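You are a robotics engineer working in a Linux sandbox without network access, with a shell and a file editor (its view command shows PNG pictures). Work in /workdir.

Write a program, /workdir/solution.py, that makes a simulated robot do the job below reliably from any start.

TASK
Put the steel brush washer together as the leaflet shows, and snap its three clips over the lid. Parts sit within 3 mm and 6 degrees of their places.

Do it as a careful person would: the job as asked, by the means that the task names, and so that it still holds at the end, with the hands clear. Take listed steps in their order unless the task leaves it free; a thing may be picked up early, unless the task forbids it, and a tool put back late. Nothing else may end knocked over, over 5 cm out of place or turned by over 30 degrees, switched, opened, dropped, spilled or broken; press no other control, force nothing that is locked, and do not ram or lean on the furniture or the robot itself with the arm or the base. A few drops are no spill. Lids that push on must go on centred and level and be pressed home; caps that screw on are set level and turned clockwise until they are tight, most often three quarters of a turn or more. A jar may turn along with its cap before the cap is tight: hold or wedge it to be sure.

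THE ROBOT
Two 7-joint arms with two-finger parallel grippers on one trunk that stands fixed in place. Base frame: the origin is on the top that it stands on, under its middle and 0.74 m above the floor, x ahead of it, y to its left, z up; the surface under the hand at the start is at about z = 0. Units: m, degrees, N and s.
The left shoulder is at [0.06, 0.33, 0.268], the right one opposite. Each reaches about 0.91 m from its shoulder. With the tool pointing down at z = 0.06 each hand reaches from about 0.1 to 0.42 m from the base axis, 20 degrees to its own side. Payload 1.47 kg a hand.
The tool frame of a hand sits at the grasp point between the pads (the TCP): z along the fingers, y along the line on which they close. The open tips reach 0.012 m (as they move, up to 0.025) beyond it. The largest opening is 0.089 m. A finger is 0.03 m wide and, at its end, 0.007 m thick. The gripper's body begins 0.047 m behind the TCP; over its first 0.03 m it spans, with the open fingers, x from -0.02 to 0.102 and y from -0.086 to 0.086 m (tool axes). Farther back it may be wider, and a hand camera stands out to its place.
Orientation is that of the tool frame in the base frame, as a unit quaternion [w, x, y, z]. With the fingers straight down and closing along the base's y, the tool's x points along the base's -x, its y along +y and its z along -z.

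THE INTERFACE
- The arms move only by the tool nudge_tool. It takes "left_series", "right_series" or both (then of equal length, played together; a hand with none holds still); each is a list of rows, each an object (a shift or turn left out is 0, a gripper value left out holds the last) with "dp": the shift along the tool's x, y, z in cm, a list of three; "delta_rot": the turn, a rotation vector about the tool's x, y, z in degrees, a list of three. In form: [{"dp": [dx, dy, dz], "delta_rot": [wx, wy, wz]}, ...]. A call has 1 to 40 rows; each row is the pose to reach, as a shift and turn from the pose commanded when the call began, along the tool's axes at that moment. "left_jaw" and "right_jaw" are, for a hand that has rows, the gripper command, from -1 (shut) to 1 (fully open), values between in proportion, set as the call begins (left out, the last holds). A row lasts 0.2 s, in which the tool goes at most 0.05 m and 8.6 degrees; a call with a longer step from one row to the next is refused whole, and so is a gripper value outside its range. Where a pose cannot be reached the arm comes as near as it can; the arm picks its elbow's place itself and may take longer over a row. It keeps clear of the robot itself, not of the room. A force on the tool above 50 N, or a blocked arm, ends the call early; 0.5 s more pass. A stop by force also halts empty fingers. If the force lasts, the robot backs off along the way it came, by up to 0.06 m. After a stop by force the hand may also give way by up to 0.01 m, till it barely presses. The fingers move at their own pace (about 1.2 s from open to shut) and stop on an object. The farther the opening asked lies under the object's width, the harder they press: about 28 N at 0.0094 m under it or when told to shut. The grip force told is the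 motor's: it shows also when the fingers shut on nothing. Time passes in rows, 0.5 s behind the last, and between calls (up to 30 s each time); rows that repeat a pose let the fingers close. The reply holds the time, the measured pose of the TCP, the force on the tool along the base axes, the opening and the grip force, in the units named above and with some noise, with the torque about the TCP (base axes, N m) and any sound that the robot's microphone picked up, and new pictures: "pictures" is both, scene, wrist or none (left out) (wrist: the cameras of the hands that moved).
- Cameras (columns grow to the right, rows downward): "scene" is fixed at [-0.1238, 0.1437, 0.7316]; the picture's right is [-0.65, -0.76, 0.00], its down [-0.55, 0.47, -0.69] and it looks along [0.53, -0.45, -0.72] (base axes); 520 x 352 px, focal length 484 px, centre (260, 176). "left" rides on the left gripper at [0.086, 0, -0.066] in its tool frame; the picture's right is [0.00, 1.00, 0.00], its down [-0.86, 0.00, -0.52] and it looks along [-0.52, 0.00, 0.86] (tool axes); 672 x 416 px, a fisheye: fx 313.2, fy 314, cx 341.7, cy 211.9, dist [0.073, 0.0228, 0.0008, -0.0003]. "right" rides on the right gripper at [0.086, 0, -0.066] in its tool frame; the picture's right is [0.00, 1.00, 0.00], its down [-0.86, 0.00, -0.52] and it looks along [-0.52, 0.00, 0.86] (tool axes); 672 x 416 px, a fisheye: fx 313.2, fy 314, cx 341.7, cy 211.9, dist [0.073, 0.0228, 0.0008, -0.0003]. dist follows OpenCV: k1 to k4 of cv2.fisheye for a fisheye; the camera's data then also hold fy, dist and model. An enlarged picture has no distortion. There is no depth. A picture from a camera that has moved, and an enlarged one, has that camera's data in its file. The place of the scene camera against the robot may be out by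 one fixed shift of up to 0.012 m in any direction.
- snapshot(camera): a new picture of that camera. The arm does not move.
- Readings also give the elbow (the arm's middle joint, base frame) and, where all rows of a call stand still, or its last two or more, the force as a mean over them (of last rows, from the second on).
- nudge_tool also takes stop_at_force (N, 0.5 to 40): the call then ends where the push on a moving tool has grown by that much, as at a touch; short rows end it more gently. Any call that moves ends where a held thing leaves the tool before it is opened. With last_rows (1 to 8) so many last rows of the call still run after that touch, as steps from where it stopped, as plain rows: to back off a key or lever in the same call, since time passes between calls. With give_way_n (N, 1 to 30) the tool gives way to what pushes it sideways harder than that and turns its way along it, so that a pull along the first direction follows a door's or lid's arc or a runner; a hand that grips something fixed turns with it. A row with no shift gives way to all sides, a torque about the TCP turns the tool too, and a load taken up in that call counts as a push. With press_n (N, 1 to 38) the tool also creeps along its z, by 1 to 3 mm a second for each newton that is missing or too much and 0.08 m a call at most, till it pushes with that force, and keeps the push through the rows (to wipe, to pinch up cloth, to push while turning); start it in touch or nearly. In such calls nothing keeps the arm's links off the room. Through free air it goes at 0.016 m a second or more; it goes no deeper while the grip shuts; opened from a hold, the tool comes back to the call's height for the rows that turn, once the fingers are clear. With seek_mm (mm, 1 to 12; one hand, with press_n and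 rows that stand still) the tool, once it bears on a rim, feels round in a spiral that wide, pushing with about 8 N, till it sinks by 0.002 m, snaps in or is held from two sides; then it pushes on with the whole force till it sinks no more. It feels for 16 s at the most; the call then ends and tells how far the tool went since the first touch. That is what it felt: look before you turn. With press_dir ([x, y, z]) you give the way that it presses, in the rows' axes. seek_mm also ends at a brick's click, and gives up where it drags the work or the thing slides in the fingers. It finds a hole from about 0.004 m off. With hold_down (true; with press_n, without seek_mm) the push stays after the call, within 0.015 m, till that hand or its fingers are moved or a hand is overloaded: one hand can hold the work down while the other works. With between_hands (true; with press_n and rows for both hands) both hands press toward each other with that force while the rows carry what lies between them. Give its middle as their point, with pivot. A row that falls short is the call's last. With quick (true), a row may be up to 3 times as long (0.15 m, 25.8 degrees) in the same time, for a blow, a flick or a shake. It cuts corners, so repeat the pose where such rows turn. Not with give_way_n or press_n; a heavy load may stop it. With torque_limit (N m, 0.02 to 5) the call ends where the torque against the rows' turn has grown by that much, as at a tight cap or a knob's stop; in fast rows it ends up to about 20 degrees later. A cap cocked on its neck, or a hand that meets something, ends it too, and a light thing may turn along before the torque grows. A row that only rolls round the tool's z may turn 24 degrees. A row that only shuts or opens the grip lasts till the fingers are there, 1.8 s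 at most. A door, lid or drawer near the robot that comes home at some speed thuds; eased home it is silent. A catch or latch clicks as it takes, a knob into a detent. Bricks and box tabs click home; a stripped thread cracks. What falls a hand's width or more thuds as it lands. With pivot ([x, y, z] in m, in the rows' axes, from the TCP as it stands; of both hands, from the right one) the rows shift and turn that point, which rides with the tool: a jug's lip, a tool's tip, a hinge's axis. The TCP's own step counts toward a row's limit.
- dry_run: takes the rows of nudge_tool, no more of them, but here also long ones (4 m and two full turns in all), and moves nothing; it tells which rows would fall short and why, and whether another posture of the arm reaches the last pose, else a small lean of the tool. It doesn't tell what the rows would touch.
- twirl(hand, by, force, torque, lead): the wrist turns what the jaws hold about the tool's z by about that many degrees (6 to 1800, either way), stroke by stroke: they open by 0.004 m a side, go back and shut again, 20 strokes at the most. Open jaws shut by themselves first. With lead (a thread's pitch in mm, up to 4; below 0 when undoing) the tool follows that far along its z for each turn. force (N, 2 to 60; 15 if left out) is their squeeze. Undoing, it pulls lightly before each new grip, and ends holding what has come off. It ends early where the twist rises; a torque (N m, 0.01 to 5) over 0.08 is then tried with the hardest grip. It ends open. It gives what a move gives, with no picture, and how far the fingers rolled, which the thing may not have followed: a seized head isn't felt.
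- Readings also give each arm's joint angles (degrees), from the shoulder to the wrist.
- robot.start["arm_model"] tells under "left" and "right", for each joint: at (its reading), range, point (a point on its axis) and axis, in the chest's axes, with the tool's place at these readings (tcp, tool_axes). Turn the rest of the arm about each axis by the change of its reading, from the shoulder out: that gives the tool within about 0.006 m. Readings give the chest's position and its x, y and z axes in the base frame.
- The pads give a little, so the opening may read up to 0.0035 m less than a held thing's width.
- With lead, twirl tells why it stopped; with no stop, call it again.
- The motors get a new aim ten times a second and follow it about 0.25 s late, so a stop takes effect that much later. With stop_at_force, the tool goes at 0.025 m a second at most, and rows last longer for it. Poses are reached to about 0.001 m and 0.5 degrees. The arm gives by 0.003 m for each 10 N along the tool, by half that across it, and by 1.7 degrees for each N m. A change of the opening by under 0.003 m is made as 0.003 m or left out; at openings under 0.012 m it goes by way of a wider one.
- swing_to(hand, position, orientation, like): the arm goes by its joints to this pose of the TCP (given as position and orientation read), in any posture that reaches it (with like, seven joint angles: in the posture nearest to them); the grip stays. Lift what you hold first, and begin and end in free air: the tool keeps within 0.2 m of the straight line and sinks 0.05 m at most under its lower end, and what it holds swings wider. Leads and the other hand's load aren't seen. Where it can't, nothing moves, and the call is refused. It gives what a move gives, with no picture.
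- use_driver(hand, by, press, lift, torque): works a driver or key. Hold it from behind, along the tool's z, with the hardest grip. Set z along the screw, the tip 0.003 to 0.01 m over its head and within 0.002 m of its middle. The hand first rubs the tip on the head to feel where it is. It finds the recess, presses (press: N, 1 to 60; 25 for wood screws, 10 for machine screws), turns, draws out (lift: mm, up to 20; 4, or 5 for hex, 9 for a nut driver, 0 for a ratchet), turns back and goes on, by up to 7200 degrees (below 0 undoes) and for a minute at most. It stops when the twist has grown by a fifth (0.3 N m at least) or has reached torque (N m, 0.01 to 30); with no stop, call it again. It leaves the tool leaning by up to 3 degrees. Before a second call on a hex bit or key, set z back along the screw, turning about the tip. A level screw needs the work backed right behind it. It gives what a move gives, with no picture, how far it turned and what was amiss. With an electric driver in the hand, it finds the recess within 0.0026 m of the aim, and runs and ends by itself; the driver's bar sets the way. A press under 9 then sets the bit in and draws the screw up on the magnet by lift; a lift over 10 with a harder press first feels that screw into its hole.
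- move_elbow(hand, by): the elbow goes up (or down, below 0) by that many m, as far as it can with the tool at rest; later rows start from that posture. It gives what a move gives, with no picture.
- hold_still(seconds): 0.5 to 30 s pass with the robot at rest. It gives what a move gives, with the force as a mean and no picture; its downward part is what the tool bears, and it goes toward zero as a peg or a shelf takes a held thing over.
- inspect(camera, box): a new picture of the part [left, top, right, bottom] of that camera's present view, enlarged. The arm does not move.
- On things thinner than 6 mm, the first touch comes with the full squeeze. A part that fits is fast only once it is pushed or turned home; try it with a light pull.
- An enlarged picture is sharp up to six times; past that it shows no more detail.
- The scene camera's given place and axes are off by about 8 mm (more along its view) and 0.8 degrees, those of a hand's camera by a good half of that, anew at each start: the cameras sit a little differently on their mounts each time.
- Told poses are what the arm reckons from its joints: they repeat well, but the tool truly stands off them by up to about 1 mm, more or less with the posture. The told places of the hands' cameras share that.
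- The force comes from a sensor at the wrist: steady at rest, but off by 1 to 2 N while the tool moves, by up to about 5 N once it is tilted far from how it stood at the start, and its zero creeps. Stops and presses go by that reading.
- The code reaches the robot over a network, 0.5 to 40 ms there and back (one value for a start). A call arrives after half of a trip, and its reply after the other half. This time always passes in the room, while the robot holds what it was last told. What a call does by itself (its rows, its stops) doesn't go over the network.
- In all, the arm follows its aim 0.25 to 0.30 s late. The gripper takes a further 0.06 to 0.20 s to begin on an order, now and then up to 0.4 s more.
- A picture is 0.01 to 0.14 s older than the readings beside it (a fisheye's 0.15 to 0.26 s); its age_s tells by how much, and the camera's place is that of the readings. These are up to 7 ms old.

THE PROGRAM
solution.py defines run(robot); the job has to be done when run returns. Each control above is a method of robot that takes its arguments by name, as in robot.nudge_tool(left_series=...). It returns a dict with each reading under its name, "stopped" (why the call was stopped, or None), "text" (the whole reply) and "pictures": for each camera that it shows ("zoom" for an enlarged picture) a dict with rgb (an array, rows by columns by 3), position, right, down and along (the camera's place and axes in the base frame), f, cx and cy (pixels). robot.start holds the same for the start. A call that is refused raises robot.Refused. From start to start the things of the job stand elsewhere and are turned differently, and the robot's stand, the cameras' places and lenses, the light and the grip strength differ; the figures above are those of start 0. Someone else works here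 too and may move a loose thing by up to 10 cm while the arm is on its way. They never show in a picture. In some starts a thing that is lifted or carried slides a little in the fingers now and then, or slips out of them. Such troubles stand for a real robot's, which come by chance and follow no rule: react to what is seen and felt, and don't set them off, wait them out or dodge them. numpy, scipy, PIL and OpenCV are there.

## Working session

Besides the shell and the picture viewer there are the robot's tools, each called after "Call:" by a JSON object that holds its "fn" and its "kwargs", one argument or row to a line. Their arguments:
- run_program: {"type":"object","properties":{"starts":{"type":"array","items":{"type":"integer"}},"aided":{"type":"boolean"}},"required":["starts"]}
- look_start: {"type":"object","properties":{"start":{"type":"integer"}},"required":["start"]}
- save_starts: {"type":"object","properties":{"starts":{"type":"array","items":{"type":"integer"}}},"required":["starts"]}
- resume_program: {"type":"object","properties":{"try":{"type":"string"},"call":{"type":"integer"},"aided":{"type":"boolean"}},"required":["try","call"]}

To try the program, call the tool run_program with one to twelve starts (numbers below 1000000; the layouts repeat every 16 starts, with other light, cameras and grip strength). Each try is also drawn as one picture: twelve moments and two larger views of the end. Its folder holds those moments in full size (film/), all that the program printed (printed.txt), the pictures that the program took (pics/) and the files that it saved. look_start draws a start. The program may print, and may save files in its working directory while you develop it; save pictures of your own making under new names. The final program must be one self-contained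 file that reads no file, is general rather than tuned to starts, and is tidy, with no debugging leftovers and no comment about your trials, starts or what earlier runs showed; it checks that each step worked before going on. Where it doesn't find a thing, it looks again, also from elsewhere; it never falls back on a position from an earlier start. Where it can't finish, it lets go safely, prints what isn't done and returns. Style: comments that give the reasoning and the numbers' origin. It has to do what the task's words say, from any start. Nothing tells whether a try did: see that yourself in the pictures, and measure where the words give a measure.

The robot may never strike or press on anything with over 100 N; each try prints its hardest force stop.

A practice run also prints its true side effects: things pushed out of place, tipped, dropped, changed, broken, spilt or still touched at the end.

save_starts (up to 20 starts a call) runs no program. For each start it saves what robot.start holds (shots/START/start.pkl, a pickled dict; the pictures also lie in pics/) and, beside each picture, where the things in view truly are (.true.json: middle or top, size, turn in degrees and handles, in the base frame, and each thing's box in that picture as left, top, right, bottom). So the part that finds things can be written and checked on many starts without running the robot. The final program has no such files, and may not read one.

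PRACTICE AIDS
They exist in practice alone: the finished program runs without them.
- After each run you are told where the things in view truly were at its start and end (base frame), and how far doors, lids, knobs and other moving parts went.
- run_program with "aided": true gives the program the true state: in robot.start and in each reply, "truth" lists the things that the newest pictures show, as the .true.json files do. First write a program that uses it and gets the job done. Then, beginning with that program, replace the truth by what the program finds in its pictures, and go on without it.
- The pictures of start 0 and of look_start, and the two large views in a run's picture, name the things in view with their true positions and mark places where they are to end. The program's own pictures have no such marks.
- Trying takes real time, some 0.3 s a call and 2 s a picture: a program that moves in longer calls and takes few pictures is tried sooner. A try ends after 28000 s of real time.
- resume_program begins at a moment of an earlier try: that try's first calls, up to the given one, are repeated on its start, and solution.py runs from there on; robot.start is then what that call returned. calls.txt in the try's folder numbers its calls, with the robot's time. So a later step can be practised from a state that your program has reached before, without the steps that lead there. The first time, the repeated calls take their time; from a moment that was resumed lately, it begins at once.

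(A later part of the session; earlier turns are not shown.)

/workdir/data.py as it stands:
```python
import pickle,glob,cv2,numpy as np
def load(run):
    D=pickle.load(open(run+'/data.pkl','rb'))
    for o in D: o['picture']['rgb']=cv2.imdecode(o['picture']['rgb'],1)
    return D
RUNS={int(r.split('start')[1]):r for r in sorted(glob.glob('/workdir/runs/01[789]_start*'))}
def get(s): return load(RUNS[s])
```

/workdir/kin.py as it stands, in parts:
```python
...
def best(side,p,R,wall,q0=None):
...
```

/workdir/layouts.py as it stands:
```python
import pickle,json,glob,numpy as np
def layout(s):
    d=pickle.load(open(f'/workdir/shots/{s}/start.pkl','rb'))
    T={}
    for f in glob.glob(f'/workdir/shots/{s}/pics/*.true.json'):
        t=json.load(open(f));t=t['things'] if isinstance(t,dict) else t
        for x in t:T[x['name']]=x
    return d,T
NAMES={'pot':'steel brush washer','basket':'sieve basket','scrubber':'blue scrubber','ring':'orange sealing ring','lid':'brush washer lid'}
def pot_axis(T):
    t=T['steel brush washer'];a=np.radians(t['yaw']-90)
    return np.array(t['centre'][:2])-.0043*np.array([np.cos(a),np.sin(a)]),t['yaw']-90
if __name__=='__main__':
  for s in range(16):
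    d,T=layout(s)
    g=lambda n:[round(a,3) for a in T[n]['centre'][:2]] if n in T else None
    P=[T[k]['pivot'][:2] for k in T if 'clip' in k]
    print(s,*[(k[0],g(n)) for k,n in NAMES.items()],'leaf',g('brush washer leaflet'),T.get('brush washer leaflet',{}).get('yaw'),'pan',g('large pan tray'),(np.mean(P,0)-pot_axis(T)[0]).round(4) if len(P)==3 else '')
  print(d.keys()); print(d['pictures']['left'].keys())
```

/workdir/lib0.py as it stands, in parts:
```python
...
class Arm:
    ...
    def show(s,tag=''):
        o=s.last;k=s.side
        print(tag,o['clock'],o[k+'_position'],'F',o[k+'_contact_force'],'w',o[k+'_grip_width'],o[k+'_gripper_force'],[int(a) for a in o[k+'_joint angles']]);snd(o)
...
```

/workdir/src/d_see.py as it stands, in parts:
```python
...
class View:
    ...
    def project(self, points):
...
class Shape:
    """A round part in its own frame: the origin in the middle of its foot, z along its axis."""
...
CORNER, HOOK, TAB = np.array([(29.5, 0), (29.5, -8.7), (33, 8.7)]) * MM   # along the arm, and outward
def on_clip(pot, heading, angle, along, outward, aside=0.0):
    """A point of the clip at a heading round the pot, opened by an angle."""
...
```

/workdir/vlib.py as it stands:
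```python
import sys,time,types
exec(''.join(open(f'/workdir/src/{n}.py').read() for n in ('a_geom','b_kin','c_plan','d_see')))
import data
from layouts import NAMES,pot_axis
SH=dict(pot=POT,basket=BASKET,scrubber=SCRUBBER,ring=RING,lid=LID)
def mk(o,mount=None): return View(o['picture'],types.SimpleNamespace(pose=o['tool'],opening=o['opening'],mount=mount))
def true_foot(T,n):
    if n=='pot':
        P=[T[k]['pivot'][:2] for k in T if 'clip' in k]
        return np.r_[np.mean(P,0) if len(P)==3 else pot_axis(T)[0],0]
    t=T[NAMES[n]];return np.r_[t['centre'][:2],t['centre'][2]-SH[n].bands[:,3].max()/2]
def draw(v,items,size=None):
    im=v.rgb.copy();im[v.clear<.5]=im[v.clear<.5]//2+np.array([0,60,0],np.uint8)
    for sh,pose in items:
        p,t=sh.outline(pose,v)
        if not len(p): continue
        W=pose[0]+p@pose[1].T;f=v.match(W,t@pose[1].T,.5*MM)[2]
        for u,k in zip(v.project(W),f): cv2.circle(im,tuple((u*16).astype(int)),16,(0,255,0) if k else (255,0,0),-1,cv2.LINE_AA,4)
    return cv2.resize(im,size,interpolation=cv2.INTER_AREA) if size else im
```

```bash
cd /workdir && wc -l src/* && head -90 runs/020_start2/printed.txt | cut -c1-170
```

```text
  111 src/a_geom.py
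  131 src/b_kin.py
  134 src/c_plan.py
  356 src/d_see.py
  117 src/e_arm.py
  595 src/f_job.py
 1444 total
[3]  plan right cost 0.10 gap 48 [] [-58 -26  40 122   8  97 156]
[6]  plan right cost 0.22 gap 71 [] [-72 -58  62 112  43 119 162]
[9] calibrate right
[9]  plan right cost 0.12 gap 81 [] [-38 -48  76 134  50  70 150]
[14]   fit look pot r 0.85 [294.1 -54.4  -1.7] tilt 0.7 err [ 2.2  5.6 -1.7] tt 0
[16]   fit look pot r 0.86 [289.1 -56.1  -1.5] tilt 0.6 err [-2.8  3.9 -1.5] tt 0
[18]   fit look pot r 0.84 [290.  -60.4  -1.6] tilt 0.5 err [-1.9 -0.4 -1.6] tt 0
[18]   calib [ 0.13 -0.84 -2.58] [ 0.3  -0.58 -0.26] left 0.18 [1.12 1.67 0.  ]
[18] calibrate left
[21]  plan left cost 0.14 gap 129 [] [  56    7    0  120    0   53 -144]
[26]   fit look pot l 0.80 [292.7 -56.8  -1. ] tilt 0.8 err [ 0.8  3.2 -1. ] tt 0
[28]   fit look pot l 0.79 [289.9 -56.6  -0.4] tilt 0.9 err [-2.   3.4 -0.4] tt 0
[30]   fit look pot l 0.74 [289.4 -59.9  -1. ] tilt 0.9 err [-2.5  0.1 -1. ] tt 0
[30]   calib [-0.75  2.55 -0.07] [ 0.63 -0.36 -0.22] left 0.19 [-0.37  0.99  0.  ]
[30] put_in basket
[33]  plan right cost 0.19 gap 44 [] [ 81  16  -6 113   2  51 114]
[39]   fit look basket r 0.16 [241.7 131.1   3.4] tilt 0.1 err [-167.3  458.1    3.4] tt 0
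Setback: the basket is not where it was
[39] let_go
[39] locate basket
[39]  plan right cost 0.22 gap 52 [] [  88   50 -123  121   25  106  132]
[44]  plan right cost 0.18 gap 71 [] [ 108   58 -118  112   43  119  162]
[47]  plan right cost 0.11 gap 99 [] [  87   52 -100  134   56   70  156]
[50]   fit look basket r 0.78 [ 409.1 -326.6    0. ] tilt 0.9 err [0.1 0.4 0. ] tt 0
[50] put_in basket
[50]  plan right cost 0.04 gap 46 [] [ 92  43 -98 134  49  64 144]
[55]   fit look basket r 0.75 [ 408.5 -326.9    0. ] tilt 1.4 err [-0.5  0.1  0. ] tt 0
[57]   fit look basket r 0.66 [ 408.9 -326.4   -0. ] tilt 1.2 err [-0.1  0.6 -0. ] tt 0
[65]   fit look_in_hand basket r 0.69 [ 410.8 -326.2   81.2] tilt 0.9 err [ 1.8  1.8 -1.8] tt 1
[66] seat basket
[67]   fit look_in_hand basket r 0.74 [290.4 -57.4  82.2] tilt 1.1 err [ 0.4  2.6 -0.8] tt 1
[67]   fit look pot r 0.81 [292.4 -57.8  -0.7] tilt 0.1 err [ 0.5  2.2 -0.7] tt 0
[76]   stop: stopped in row 7 (right hand): the force on the tool changed by as much as was asked; the commanded pose now lies on the row's line, as far along as t ('r', 
[80]   fit look pot r 0.84 [293.1 -58.6  -0.2] tilt 0.0 err [ 1.3  2.3 -0.2] tt 0
[80]   fit check_seated basket r 0.89 [292.2 -59.6   6.2] tilt 0.6 err [0.2 0.4 0.2] tt 0
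[80] put_in scrubber
[80]  plan right cost 0.13 gap 34 [] [ 106   51 -118  153   48   66  132]
[85]   fit look scrubber r 0.89 [ 301.4 -385.5    0.1] tilt 0.1 err [0.4 0.5 0.1] tt 0
[87]   fit look scrubber r 0.77 [ 301.4 -385.4    0.2] tilt 0.5 err [0.4 0.6 0.2] tt 0
[95]   fit look_in_hand scrubber r 0.74 [ 302.  -385.2   82.4] tilt 1.2 err [ 1.   0.8 -0.6] tt 0
[96] seat scrubber
[97]   fit look_in_hand scrubber r 0.75 [293.5 -56.7  82.3] tilt 1.1 err [0.5 1.3 0.3] tt 0
[97]   fit look pot r 0.80 [292.8 -58.7  -0.7] tilt 0.0 err [ 1.   2.2 -0.7] tt 0
[106]   stop: stopped in row 6 (right hand): the force on the tool changed by as much as was asked; the commanded pose now lies on the row's line, as far along as t ('r',
[110]   fit look pot r 0.92 [293.  -58.5  -0.1] tilt 0.0 err [ 1.2  2.3 -0.1] tt 0
[110]   fit check_seated scrubber r 0.82 [293.5 -58.5  10.3] tilt 0.2 err [-0.5  1.5  0.3] tt 0
[110] put_in ring
[111]  plan left cost 0.17 gap 70 [] [  67   29    8   94   -4   57 -144]
[117]   fit look ring l 0.94 [ 180.8 -202.    14.9] tilt 0.6 err [-1.2  0.   0.9] tt 0
[119]   fit look ring l 0.94 [ 180.9 -201.9   14.6] tilt 0.1 err [-1.1  0.1  0.6] tt 0
[127]   fit look_in_hand ring l 0.87 [ 180.6 -202.4   83.4] tilt 0.1 err [-0.4 -0.4  0.4] tt 0
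[128] seat ring
[129]   fit look_in_hand ring l 0.88 [291.5 -58.6  81.8] tilt 0.4 err [-0.5 -0.6  0.8] tt 0
[129]   fit look pot l 0.62 [292.1 -60.1  -0. ] tilt 0.0 err [ 0.3  0.8 -0. ] tt 0
[136]   stop: stopped in row 11 (left hand): the force on the tool changed by as much as was asked; the commanded pose now lies on the row's line, as far along as t ('l',
[140]   fit look pot l 0.83 [291.7 -60.2   0. ] tilt 0.0 err [-0.1  0.7  0. ] tt 0
[140]   fit check_seated ring l 0.98 [292.  -60.4  60.5] tilt 0.4 err [-1.  -0.4  0.5] tt 0
[140] put_in lid
[140]  plan left cost 0.10 gap 65 [] [  49   44    7   70   -5   67 -144]
[145]   fit look lid l 0.90 [ 394.2 -184.    -0.3] tilt 0.5 err [-0.8 -1.  -0.3] tt 0
[147]   fit look lid l 0.76 [ 394.4 -183.8    0.5] tilt 1.2 err [-0.6 -0.8  0.5] tt 0
[155]   fit look_in_hand lid l 0.56 [ 395.8 -184.9   81.7] tilt 0.7 err [ 0.8 -0.9 -0.3] tt 0
[155]   fit look_in_hand lid l 0.57 [ 395.  -184.7   81.6] tilt 3.6 err [-0.  -0.7 -0.4] tt 0
[155]   fit look_in_hand lid l 0.35 [ 396.9 -185.2   84.4] tilt 7.2 err [ 1.9 -1.2  2.4] tt 0
[155]   fit look_in_hand lid l 0.48 [ 393.  -183.5   79. ] tilt 10.7 err [-2.   0.5 -3. ] tt 0
[155]   fit look_in_hand lid l 0.46 [ 401.3 -185.8   81.7] tilt 14.7 err [ 6.3 -1.8 -0.3] tt 0
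[155]   fit look_in_hand lid l 0.19 [ 393.2 -183.2   68.2] tilt 20.7 err [ -1.8   0.8 -13.8] tt 0
[155]   fit look_in_hand lid l 0.36 [ 402.6 -185.    85.2] tilt 26.2 err [ 7.6 -1.   3.2] tt 0
Setback: the lid is not where it was
[155] let_go
[156]    heard: thud
[157] locate lid
[158]  plan right cost 0.15 gap 56 [] [  88   50 -123  121   25  106  132]
[161]  plan right cost 0.18 gap 71 [] [ 108   58 -118  112   43  119  162]
[164]  plan right cost 0.11 gap 86 [] [108  51 -95 129  56  70 144]
[167]   fit look lid r 0.88 [ 398.6 -173.1   -0.4] tilt 0.3 err [ 0.6  0.9 -0.4] tt 0
[167] put_in lid
[167]  plan right cost 0.00 gap 43 [] [108  51 -95 128  55  70 144]
[171]   fit look lid r 0.85 [ 398.5 -173.    -0.2] tilt 0.4 err [ 0.5  1.  -0.2] tt 0
[173]   fit look lid r 0.74 [ 399.  -172.5   -0.1] tilt 1.4 err [ 1.   1.5 -0.1] tt 0
[181]   fit look_in_hand lid r 0.58 [ 399.4 -172.3   82.5] tilt 0.7 err [ 1.4  0.7 -0.5] tt 0
[181]   fit look_in_hand lid r 0.54 [ 397.7 -172.9   82.7] tilt 4.8 err [-0.3  0.1 -0.3] tt 0
[181]   fit look_in_hand lid r 0.63 [ 401.8 -170.9   81.9] tilt 6.6 err [ 3.8  2.1 -1.1] tt 0
[182] seat lid
[183]   fit look_in_hand lid r 0.52 [291.1 -59.3  83.5] tilt 5.7 err [0.1 1.7 0.5] tt 0
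[183]   fit look_in_hand lid r 0.55 [290.7 -59.7  82.9] tilt 1.4 err [-0.3  1.3 -0.1] tt 0
[183]   fit look_in_hand lid r 0.46 [292.4 -58.1  84.2] tilt 11.6 err [1.4 2.9 1.2] tt 0
[183]   fit look_in_hand lid r 0.51 [290.3 -60.3  82.4] tilt 5.0 err [-0.7  0.7 -0.6] tt 0
[183]   fit look_in_hand lid r 0.34 [293.9 -57.1  86.3] tilt 20.7 err [2.9 3.9 3.3] tt 0
[183]   fit look_in_hand lid r 0.36 [289.2 -61.3  74.4] tilt 15.8 err [-1.8 -0.3 -8.6] tt 0
```

```bash
cd /workdir && export OMP_NUM_THREADS=1 OPENBLAS_NUM_THREADS=1 && cat >> vlib.py <<'E'
import pickle,glob
def views(run):
    V=pickle.load(open(glob.glob(f'/workdir/runs/{run}*/views.pkl')[0],'rb'))
    for o in V: o['picture']['rgb']=cv2.imdecode(o['picture']['rgb'],1)
    return {o['n']:o for o in V}
E
cat > show.py <<'E'
from vlib import *
V=views(sys.argv[1]);ims=[];S=int(sys.argv[2])
for n in map(int,sys.argv[3:]):
    o=V[abs(n)];v=mk(o,o['mount']);best={}
    for name,b,r,p,sh in o['fits']:
        if sh>best.get(name,(0,))[0]: best[name]=(sh,Shape(name,b,r,0),p)
    im=draw(v,[x[1:] for x in best.values()]) if n>0 else v.rgb.copy()
    if 'clips' in o and n>0:
        pot,h,a=o['clips'][:3]
        for hh,aa in zip(h,a):
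            for y in(-.0075,.0075):
                U=np.array([v.project(on_clip(pot,hh,np.array(aa),*pt,y)) for pt in(CORNER*0,CORNER,HOOK,CORNER,TAB)]);cv2.polylines(im,[U.astype(np.int32)],False,(255,255,0),1)
    k=S/max(im.shape[:2]);im=cv2.resize(im,None,fx=k,fy=k,interpolation=cv2.INTER_AREA);c=np.zeros((S,S,3),np.uint8);c[:im.shape[0],:im.shape[1]]=im[:S,:S]
    cv2.putText(c,str(abs(n)),(8,24),0,.8,(255,255,0),2);ims.append(c)
cols=min(len(ims),max(1,1600//S))
while len(ims)%cols: ims.append(ims[0]*0)
cv2.imwrite('pics/show.png',np.vstack([np.hstack(ims[i:i+cols]) for i in range(0,len(ims),cols)])[...,::-1])
E
sed -n 91,135p runs/020_start2/printed.txt | cut -c1-150 | grep -v "look_in_hand" | head -30; python show.py 020_start2 520 57 67 97 129 155 183
```

```text
Setback: the lid is not where it was
[183] let_go
[185] locate lid
[185]  plan right cost 0.15 gap 56 [] [  94   44 -124  121   21  103  138]
[188]  plan right cost 0.18 gap 71 [] [ 108   58 -118  112   43  119  162]
[191]  plan right cost 0.12 gap 43 [] [126  49 -75 103  51  70 156]
[194]   fit look lid r 0.25 [238.2 128.2   9.3] tilt 0.7 err [-54.8 188.2 -50.7] tt 0
[194]  plan right cost 0.03 gap 79 [] [112  45 -65  96  44  68 156]
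[197]   fit look lid r 0.19 [301.9 129.8   8.7] tilt 0.8 err [  8.9 189.8 -51.3] tt 0
[197]  plan right cost 0.03 gap 62 [] [121  46 -71 101  47  69 156]
[200]   fit look lid r 0.20 [245.1 129.1  14.8] tilt 0.9 err [-47.9 189.1 -45.2] tt 0
[200]  plan right cost 0.08 gap 111 [] [ 89  52 -53  74  41  74 156]
[203]   fit look lid r 0.25 [367.7 158.1  -9.8] tilt 1.5 err [ 74.7 218.1 -69.8] tt 0
[203]  plan right cost 0.07 gap 85 [] [113  38 -53  96  33  63 150]
[206]   fit look lid r 0.28 [244.2 169.   22.1] tilt 0.6 err [-48.8 229.  -37.9] tt 0
[206]  plan right cost 0.13 gap 104 [] [  93   38 -116  108   23  108  150]
[209]  plan right cost 0.33 gap 101 [] [ 102   12  -77   95   20  101 -156]
[216]  plan right cost 0.11 gap 79 [] [ 123    6  -74  131    8   47 -156]
[219]   fit look lid r 0.08 [282.6 -15.5 -17.8] tilt 0.1 err [-10.4  44.5 -77.8] tt 0
[223]  plan left cost 0.18 gap 43 [] [  77   24    2  101   -1   55 -120]
[227]   fit look lid l 0.03 [ 103.1 -220.9    7.8] tilt 0.0 err [-189.9 -160.9  -52.2] tt 0
[227]  plan left cost 0.13 gap 131 [] [  41  -25   -3  158   -2   48 -120]
[230]   fit look lid l 0.31 [238.7 127.  -16.8] tilt 0.4 err [-54.3 187.  -76.8] tt 0
[230]  plan left cost 0.86 gap 15 [] [  77   33    2   87   -2   60 -120]
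[234]   fit look lid l 0.05 [ 115.9 -255.6  -12.8] tilt 0.0 err [-177.1 -195.6  -72.8] tt 0
[234]  plan left cost 0.04 gap 53 [] [  79   19    1  108    0   53 -120]
[237]   fit look lid l 0.03 [ 106.2 -202.3  -15.4] tilt 0.0 err [-186.8 -142.3  -75.4] tt 0
[239]  plan right cost 0.15 gap 46 [] [  88   35 -112  123   22   91  144]
[242]  plan right cost 0.35 gap 51 [] [ 160   15 -129  120   21   88 -156]
[249]  plan right cost 0.11 gap 70 [] [ 131   21  -84  129   26   52 -150]
```

View /workdir/pics/show.png

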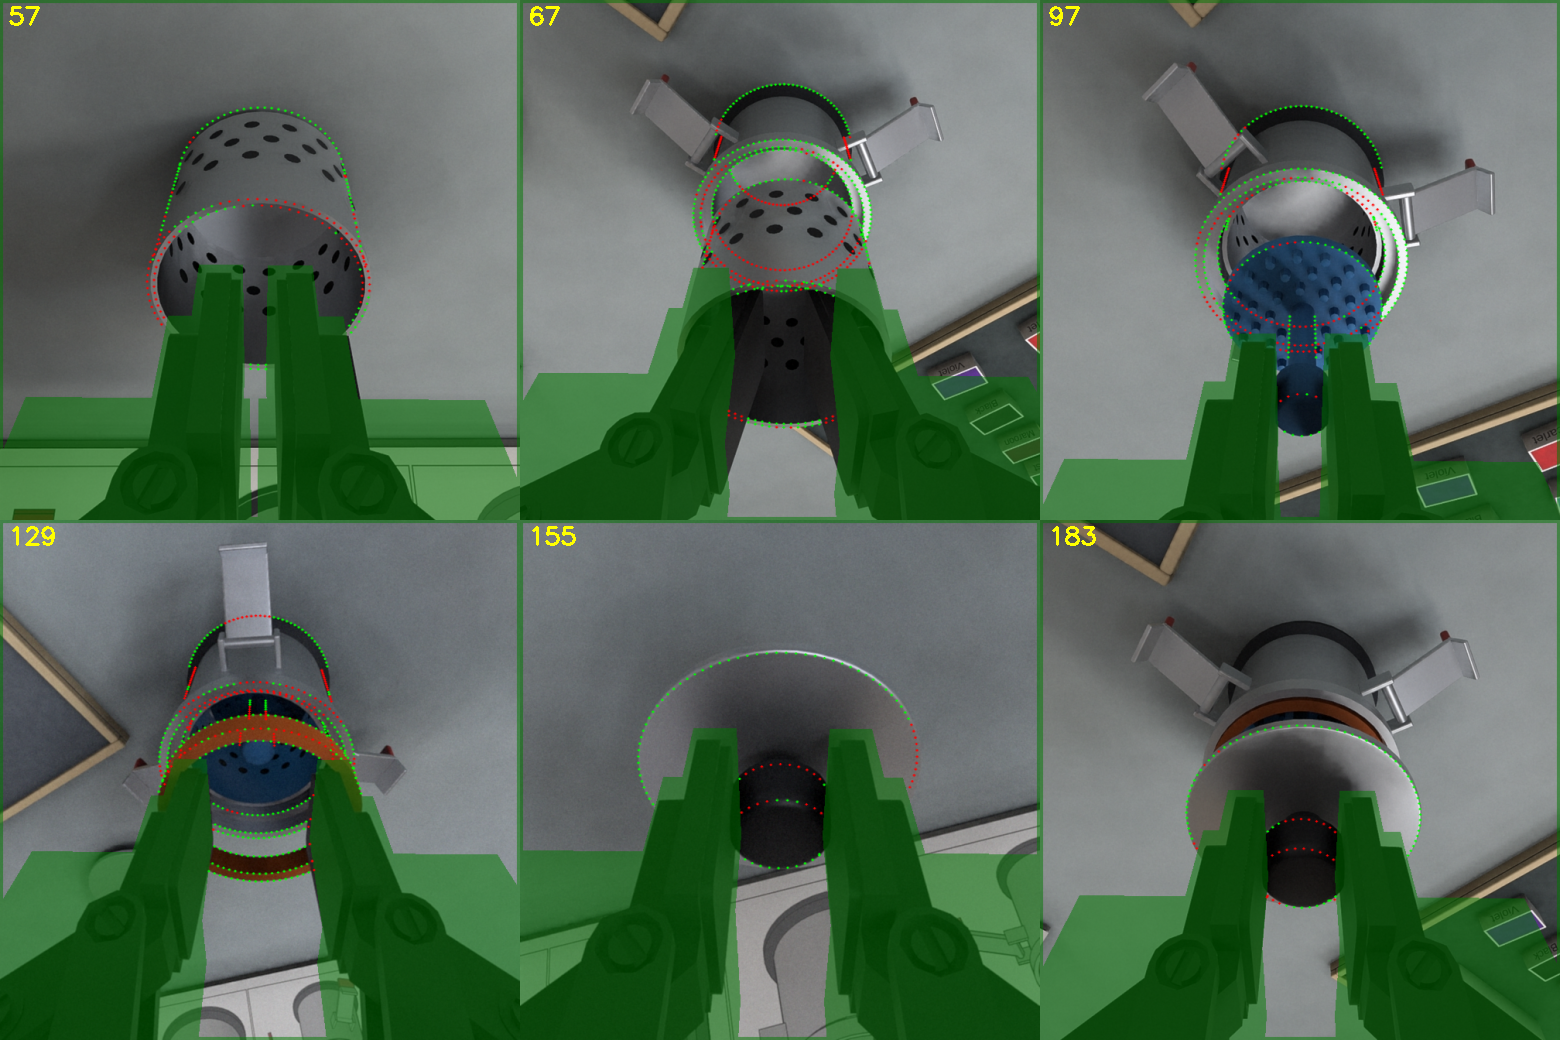

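```bash
cd /workdir && ls && wc -l src/*.py dev.py && cat build.sh
```

```text
build.sh
collect.py
data.py
dev.py
e1.py
e10.py
e11.py
e12.py
e13.py
e14.py
e2.py
e3.py
e4.py
e5.py
e6.py
e7.py
e8.py
e9.py
k0.py
kin.py
last.sh
layouts.py
lib0.py
m1.py
m2.py
m3.py
m4.py
m5.py
meas.py
mk.sh
mont.py
ov.py
pics
runs
shots
show.py
solution.py
src
start0
summ.py
t_ik.py
t_plan.py
tile.py
v0.py
v1.py
v2.py
v3.py
v4.py
v5.py
v6.py
v7.py
v8.py
v9.py
vlib.py
  111 src/a_geom.py
  131 src/b_kin.py
  134 src/c_plan.py
  356 src/d_see.py
  117 src/e_arm.py
  595 src/f_job.py
   89 dev.py
 1533 total
#!/bin/bash
# build.sh            -> clean solution
# build.sh dev [run call] -> with harness, optionally resuming with the state saved at that call
cd /workdir; cat src/[a-z]_*.py > solution.py
if [ "$1" = dev ]; then
python - "$2" "$3" <<'P'
import sys
d=open('dev.py').read()
if sys.argv[1]: d=d.replace('#STATE','_STATE=%r;_N[0]=%s'%(open(f'runs/{sys.argv[1]}/state_{sys.argv[2]}.pkl','rb').read(),sys.argv[2]))
open('solution.py','a').write(d)
P
fi
python -c "import ast;ast.parse(open('solution.py').read())"; python -m pyflakes solution.py 2>/dev/null | head; wc -l solution.py
```

```bash
cd /workdir && cat src/a_geom.py src/b_kin.py src/c_plan.py
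```

```text
"""Put the steel brush washer together and snap its three clips.

The leaflet's order is basket, scrubber, sealing ring, lid, clips. Every part is
round, so each is found by fitting its circles to the edges in the hand cameras'
pictures. A clip is taken by its sides and turned up about its hinge. Its catch
takes more force than the jaws give and the pot is light, so one hand pushes it
home while the other backs the pot.

Units: metres, degrees and newtons, in the base frame.
"""
import itertools
from dataclasses import dataclass, field
from functools import cached_property

import cv2
import numpy as np
from scipy.ndimage import maximum_filter
from scipy.optimize import least_squares
from scipy.spatial.distance import cdist
from scipy.spatial.transform import Rotation

MM = 0.001
UP = np.array([0.0, 0.0, 1.0])
SIDES = ('right', 'left')


class Stuck(Exception):
    """A step did not work; the text says why."""


class Lost(Stuck):
    """A thing is not where it was last seen."""

    def __init__(self, shape):
        super().__init__(f'the {shape.name} is not where it was')
        self.shape = shape


# ------------------------------------------------------------------ geometry

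def unit(v):
    return v / np.linalg.norm(v, axis=-1, keepdims=True)


def about(axis, angle):
    """Rotation matrices about the axis 'x', 'y' or 'z'; angle may be an array."""
    angle = np.radians(angle)
    k = 'xyz'.index(axis)
    i, j = (k + 1) % 3, (k + 2) % 3
    R = np.zeros(np.shape(angle) + (3, 3))
    R[..., k, k] = 1
    R[..., i, i] = R[..., j, j] = np.cos(angle)
    R[..., j, i] = np.sin(angle)
    R[..., i, j] = -R[..., j, i]
    return R


def turned(rotvec):
    return Rotation.from_rotvec(rotvec).as_matrix()


def rotvec(R):
    return Rotation.from_matrix(R).as_rotvec()


def slant(heading, lean=90.0):
    """The unit vector that leans from straight up toward a heading."""
    return (about('z', heading) @ about('y', lean))[..., 2]


def attitude(heading, lean=0.0, spin=0.0, sideways=0.0):
    """A tool frame with the fingers down and the wrist leaning toward a heading.

    With no spin the camera is on the side of that heading and the jaws close across it.
    """
    return (about('z', heading) @ about('y', lean) @ about('x', sideways)
            @ about('z', spin) @ np.diag([1.0, -1.0, -1.0]))


def compose(a, b):
    """Pose b, which is given in the frame of pose a, in the base frame; a pose is (point, frame)."""
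    return a[0] + a[1] @ b[0], a[1] @ b[1]


def inverse(pose):
    return -pose[1].T @ pose[0], pose[1].T


def tilt(frame):
    return np.degrees(np.arccos(np.clip(frame[2, 2], -1, 1)))


def uprighting(frame):
    """The least turn that makes the frame's z point straight up."""
    axis = np.cross(frame[:, 2], UP) + [1e-9, 0, 0]
    return turned(unit(axis) * np.radians(tilt(frame)))


def bearing(v):
    return np.degrees(np.arctan2(v[1], v[0]))


def between(a, b, n):
    """n poses from after pose a up to pose b, evenly spaced."""
    turn = rotvec(a[1].T @ b[1])
    return [(a[0] + (b[0] - a[0]) * s, a[1] @ turned(turn * s)) for s in np.arange(1, n + 1) / n]


def tip_reach(opening):
    """How far the fingertips stand beyond the TCP: they swing on 55 mm links, from 12 to 25 mm."""
    return np.sqrt(0.055 ** 2 - (opening / 2 - 0.0089) ** 2) - 0.030


# ------------------------------------------------------------------ the arms' build

# The arm of robot.start['arm_model'] with all joints at zero, from its shoulder. It then
# points straight up, and its joints turn about z and y by turns.
SHOULDER = {'left': np.array([0.06, 0.33, 0.268]), 'right': np.array([0.06, -0.33, 0.268])}
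JOINT_SIGN = {'left': np.array([-1, 1, -1, 1, -1, 1, -1]), 'right': np.ones(7)}
JOINT_POINT = np.array([[0, 0, 0], [0, 0, 0], [0, 0, .293], [.0525, 0, .293],
                        [-.025, 0, .6355], [-.025, 0, .6355], [-.101, 0, .7325]])
JOINT_LOW = np.array([-175, -116, -175, -3, -175, -95, -175])
JOINT_HIGH = np.array([175, 118, 175, 181, 175, 178, 175])
TCP_POINT, TCP_FRAME = np.array([-.101, 0, .8823]), np.diag([-1.0, -1.0, 1.0])

# The robot's bulk as rods (link, end, end, radius), measured in the scene camera's pictures.
# Link 0 is the column under the shoulder; HAND and FINGERS are given in the tool frame.
HAND, FINGERS = 8, 9
RODS = [
    (0, (0, 0, -.25), (0, 0, 0), .056),
    (2, (0, .07, -.01), (0, .07, .10), .05), (2, (0, .03, .13), (0, 0, .21), .045),
    (3, (0, 0, .25), (.0525, 0, .293), .05),
    (4, (.0525, -.06, .293), (-.025, -.055, .365), .048), (4, (-.025, 0, .39), (-.025, 0, .5), .043),
    (5, (-.025, -.02, .55), (-.025, -.04, .6355), .04),
    (6, (-.025, .01, .6355), (-.101, 0, .6355), .043), (6, (-.101, 0, .68), (-.101, 0, .73), .045),
    (HAND, (0, -.012, -.11), (0, .012, -.11), .04), (HAND, (0, -.03, -.066), (0, .03, -.066), .022),
    (HAND, (-.04, 0, -.088), (-.04, 0, -.112), .018),
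    (HAND, (.05, 0, -.088), (.07, 0, -.085), .014), (HAND, (.092, 0, -.085), (.092, 0, -.075), .022),
    (FINGERS, (0, -.03, -.03), (0, .03, -.03), .018), (FINGERS, (0, -.008, .008), (0, .008, .008), .018),
]
# The scene camera's post and its foot stand between the arms, in the base frame.
POST = [(0, (-.01, 0, .1), (-.15, 0, .65), .03), (0, (-.1, 0, .06), (.02, 0, .06), .06)]


def rods_to_balls(rods):
    """Link, centre and radius of overlapping balls that fill the rods."""
    balls = []
    for link, a, b, radius in rods:
        count = int(np.linalg.norm(np.subtract(a, b)) / (1.2 * radius)) + 2
        for centre in np.linspace(a, b, count):
            balls.append((link, TCP_POINT + TCP_FRAME @ centre if link >= HAND else centre, radius))
    return [np.array(column) for column in zip(*balls)]


BALL_LINK, BALL_CENTRE, BALL_RADIUS = rods_to_balls(RODS)
_, POST_CENTRE, POST_RADIUS = rods_to_balls(POST)
# Balls of one arm that can meet: the column or upper arm with what lies past the elbow,
# and the forearm with the hand.
_near, _far = BALL_LINK[:, None], BALL_LINK[None, :]
SELF_PAIRS = np.nonzero((_near == 0) & (_far >= 4) | (_near == 2) & (_far >= 5)
                        | np.isin(_near, (3, 4)) & (_far >= HAND))


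def link_frames(side, q):
    """Rotation and shift of links 0 to 7 for each row of joint angles."""
    R, t = np.tile(np.eye(3), (len(q), 1, 1)), np.tile(SHOULDER[side], (len(q), 1))
    frames = [(R, t)]
    for axis, point, angle in zip('zyzyzyz', JOINT_POINT, (q * JOINT_SIGN[side]).T):
        turn = R @ about(axis, angle)
        R, t = turn, t + (R - turn) @ point
        frames.append((R, t))
    return frames


def tool_poses(frames):
    R, t = frames[-1]
    return t + R @ TCP_POINT, R @ TCP_FRAME


def ball_centres(side, q):
    frames = link_frames(side, q)
    return np.stack([frames[min(link, 7)][1] + frames[min(link, 7)][0] @ centre
                     for link, centre in zip(BALL_LINK, BALL_CENTRE)], 1)


def postures(side, p, R):
    """Joint angles that put the tool at a pose, for joint 7 in steps of 6 degrees.

    Joint 7 fixes the wrist's centre, whose distance from the shoulder gives the elbow's
    angle. The forearm must lie square to joint 6, which leaves two places for the elbow.
    """
    def triad(a, b):
        a, normal = unit(a), unit(np.cross(a, b))
        return np.stack([a, normal, np.cross(a, normal)], -1)

    q7 = np.arange(-174.0, 180, 6)
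    link6 = R @ TCP_FRAME @ about('z', -q7)
    wrist, axis6 = p - link6 @ (TCP_POINT - JOINT_POINT[5]) - SHOULDER[side], link6[..., 1]
    upper, fore = JOINT_POINT[3], JOINT_POINT[4] - JOINT_POINT[3]
    flat = wrist - axis6 * np.sum(wrist * axis6, 1, keepdims=True)
    found = []
    with np.errstate(invalid='ignore'):
        bend = np.arccos((np.sum(wrist ** 2, 1) - upper @ upper - fore @ fore)
                         / (2 * np.linalg.norm(upper) * np.linalg.norm(fore)))
        q4 = np.degrees(np.arctan2(upper[0], upper[2]) - np.arctan2(fore[0], fore[2]) + bend)
        elbow = about('y', q4)
        span, along = upper + elbow @ fore, elbow[..., 2]
        swivel = np.arccos(np.sum(span * along, 1) / np.linalg.norm(flat, axis=1))[:, None]
        for way, s in itertools.product((1, -1), repeat=2):
            axis5 = np.cos(swivel) * unit(flat) + way * np.sin(swivel) * np.cross(axis6, unit(flat))
            A = triad(wrist, axis5) @ triad(span, along).swapaxes(1, 2)
            W = (A @ elbow).swapaxes(1, 2) @ link6
            q1, q2, q3, q5, q6 = np.degrees([
                np.arctan2(s * A[:, 1, 2], s * A[:, 0, 2]), s * np.arccos(A[:, 2, 2]),
                np.arctan2(s * A[:, 2, 1], -s * A[:, 2, 0]),
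                np.arctan2(-W[:, 0, 1], W[:, 1, 1]), np.arctan2(-W[:, 2, 0], W[:, 2, 2])])
            found.append(np.stack([q1, q2, q3, q4, q5, q6, q7], 1) * JOINT_SIGN[side])
    q = np.concatenate(found)
    return q[joint_reserve(q) > 3]


def joint_reserve(q):
    return np.minimum(q - JOINT_LOW, JOINT_HIGH - q).min(-1)


def follow(side, q, p, R):
    """The postures that rows lead to from q, and how far they miss the nearby poses (p, R).

    The robot follows rows with the least joint motion, as the damped pseudo-inverse does.
    """
    for _ in range(3):
        frames = link_frames(side, q)
        now, frame = tool_poses(frames)
        columns = []
        for k, (turn, shift) in enumerate(frames[1:]):
            axis = turn[..., 2 - k % 2] * JOINT_SIGN[side][k]
            columns.append(np.hstack([np.cross(axis, now - shift - turn @ JOINT_POINT[k]), axis]))
        J = np.stack(columns, -1)
        error = np.hstack([p - now, np.cross(frame, R, axis=-2).sum(-1) / 2])
        step = J.swapaxes(1, 2) @ np.linalg.solve(J @ J.swapaxes(1, 2) + 1e-4 * np.eye(6), error[..., None])
        q = q + np.degrees(step[..., 0])
    return q, np.linalg.norm(error, axis=1)


# ------------------------------------------------------------------ planning

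CARD_HEIGHT, CARD_LEAN = 0.27, np.radians(36)   # the leaflet is a tent card that leans away
TRAVEL_FLOOR = 0.1                              # over the finished washer, which is 0.09 high
AMPLE = 0.03                                    # a clearance that needs no bettering


@dataclass
class Room:
    """What the arms must keep off, besides the robot; the robot itself does not watch for it."""
    wall: float                                 # y of the wall on the right
    card: np.ndarray                            # the cards' foot line: x = card[0] + card[1] * y
    things: list = field(default_factory=list)  # upright cylinders (x, y, radius, height)

    def clearance(self, side, q, other=None, floor=None):
        """For each posture, the least gap to the room, the robot and the other arm's balls.

        At work the fingers are among the things on purpose; a floor holds for them as well.
        """
        centres = ball_centres(side, q)
        a, b = SELF_PAIRS
        own = np.linalg.norm(centres[:, a] - centres[:, b], axis=-1) - BALL_RADIUS[a] - BALL_RADIUS[b]
        moving = BALL_LINK > 0
        centres, radius = centres[:, moving], BALL_RADIUS[moving]
        x, y, z = np.moveaxis(centres, -1, 0)
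        to_card = (self.card[0] + self.card[1] * y - x) * np.cos(CARD_LEAN) + z * np.sin(CARD_LEAN)
        gap = np.minimum(y - self.wall, np.maximum(to_card, z - CARD_HEIGHT))
        fixed, size = POST_CENTRE, POST_RADIUS
        if other is not None:
            fixed, size = np.vstack([fixed, other]), np.r_[size, BALL_RADIUS]
        gap = np.minimum(gap, (cdist(centres.reshape(-1, 3), fixed) - size).min(1).reshape(gap.shape))
        if floor is not None:
            gap = np.minimum(gap, z - floor + AMPLE)
        below = z - 0.022                       # the trays and what lies in them
        for tx, ty, reach, height in self.things:
            out, over = np.hypot(x - tx, y - ty) - reach, z - height
            below = np.minimum(below, np.hypot(np.maximum(out, 0), np.maximum(over, 0)))
        gap = np.where(BALL_LINK[moving] == FINGERS, gap, np.minimum(gap, below + 0.01))
        # The robot itself keeps its links a little apart, and falls short rather than close in.
        return np.minimum((gap - radius).min(1), own.min(1) - 0.01)


@dataclass
class Route:
    """One way to do a piece of work: the tool's poses in turn, and how much worse than ideal it is."""
    poses: list
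    cost: float = 0.0
    choice: tuple = ()


@dataclass
class Plan:
    side: str
    route: Route
    joints: np.ndarray      # the posture at each pose of the route
    gap: float              # the least clearance on the way
    cost: float


def plans(room, side, routes, q_now, other=None, stay=False):
    """Plans for one arm, best first. The routes have equally many poses.

    With stay, the arm keeps its posture and each route begins at its present pose.
    """
    def worth(gap, reserve):
        # A clearance that falls from AMPLE to nothing costs 3, as does a joint near its limit.
        return 3 * (np.maximum(1 - gap / AMPLE, 0) ** 2 + np.maximum(1 - reserve / 15, 0) ** 2)

    def cheapest(cost, most):
        # Only a few postures a route, so that the shortlist stays varied.
        order = np.argsort(cost)
        return np.concatenate([order[which[order] == k][:most] for k in np.unique(which)])

    entries = [q_now[None] if stay else postures(side, *route.poses[0]) for route in routes]
    q, which = np.concatenate(entries), np.repeat(np.arange(len(routes)), [len(e) for e in entries])
    if not len(q):
        return []
    # The other costs: swinging far, and an elbow that hangs low over the table.
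    elbow = SHOULDER[side][2] + 0.3 * np.cos(np.radians(q[:, 1]))
    base = (np.array([route.cost for route in routes])[which]
            + np.abs(q - q_now).sum(1) / 1200 + 2 * np.maximum(0.45 - elbow, 0))
    gap, reserve = room.clearance(side, q, other), joint_reserve(q)
    if stay:
        gap, reserve = np.full_like(gap, AMPLE), np.full_like(gap, 15)
    keep = cheapest(base + worth(gap, reserve), max(8, 600 // len(routes)))
    q, which, base, gap, reserve = (v[keep] for v in (q, which, base, gap, reserve))
    joints = [q]
    for k in range(1, len(routes[0].poses)):
        legs = [(route.poses[k - 1], route.poses[k]) for route in routes]
        count = 1 + int(max(np.linalg.norm(b[0] - a[0]) / 0.04 + np.linalg.norm(rotvec(a[1].T @ b[1])) / 0.25
                            for a, b in legs))
        for step in zip(*(between(a, b, count) for a, b in legs)):
            q, miss = follow(side, q, *(np.array(v)[which] for v in zip(*step)))
            gap = np.minimum(gap, room.clearance(side, q, other))
            reserve = np.where(miss > 0.003, -1, np.minimum(reserve, joint_reserve(q)))
        joints.append(q)
    joints, cost = np.stack(joints, 1), base + worth(gap, reserve)
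    return [Plan(side, routes[which[i]], joints[i], gap[i], cost[i])
            for i in np.argsort(cost) if gap[i] > 0 and reserve[i] > 2]


def swing_path(room, side, start, goal, other, rng):
    """Postures to pass, the goal included, so that straight moves of the joints stay clear."""
    ends = room.clearance(side, np.array([start, goal]), other, TRAVEL_FLOOR)

    def gaps(a, b, count=16):
        q = a[:, None] + (b - a)[:, None] * np.linspace(0, 1, count)[:, None]
        return room.clearance(side, q.reshape(-1, 7), other, TRAVEL_FLOOR).reshape(len(q), -1).min(1)

    # The way need not be roomier than its ends.
    wanted = min(0.8 * AMPLE, ends.min() - 0.003)
    if gaps(start[None], goal[None], 40)[0] > wanted:
        return [goal]
    best = (-np.inf, None)
    for spread in (15, 25, 40, 60):
        via = start + (goal - start) * rng.uniform(0, 1, (400, 1)) + rng.normal(0, spread, (400, 7))
        via = via[(joint_reserve(via) > 8) & (room.clearance(side, via, other, TRAVEL_FLOOR) > AMPLE)]
        if not len(via):
            continue
        via = via[np.argsort(np.linalg.norm(via - start, axis=1) + np.linalg.norm(via - goal, axis=1))][:120]
        out, back = gaps(start[None], via), gaps(via, goal[None])
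        ways = [([v], min(a, b)) for v, a, b in zip(via, out, back)]
        for i, j in itertools.product(np.argsort(-np.minimum(out, wanted), kind='stable')[:8],
                                      np.argsort(-np.minimum(back, wanted), kind='stable')[:8]):
            ways.append(([via[i], via[j]], min(out[i], back[j], gaps(via[[i]], via[[j]])[0])))
        for way, gap in ways:
            if gap >= wanted:
                return way + [goal]
            best = max(best, (gap, way), key=lambda pair: pair[0])
    if best[0] > 0.003:
        return best[1] + [goal]
    raise Stuck(f'the {side} arm has no clear way')
```

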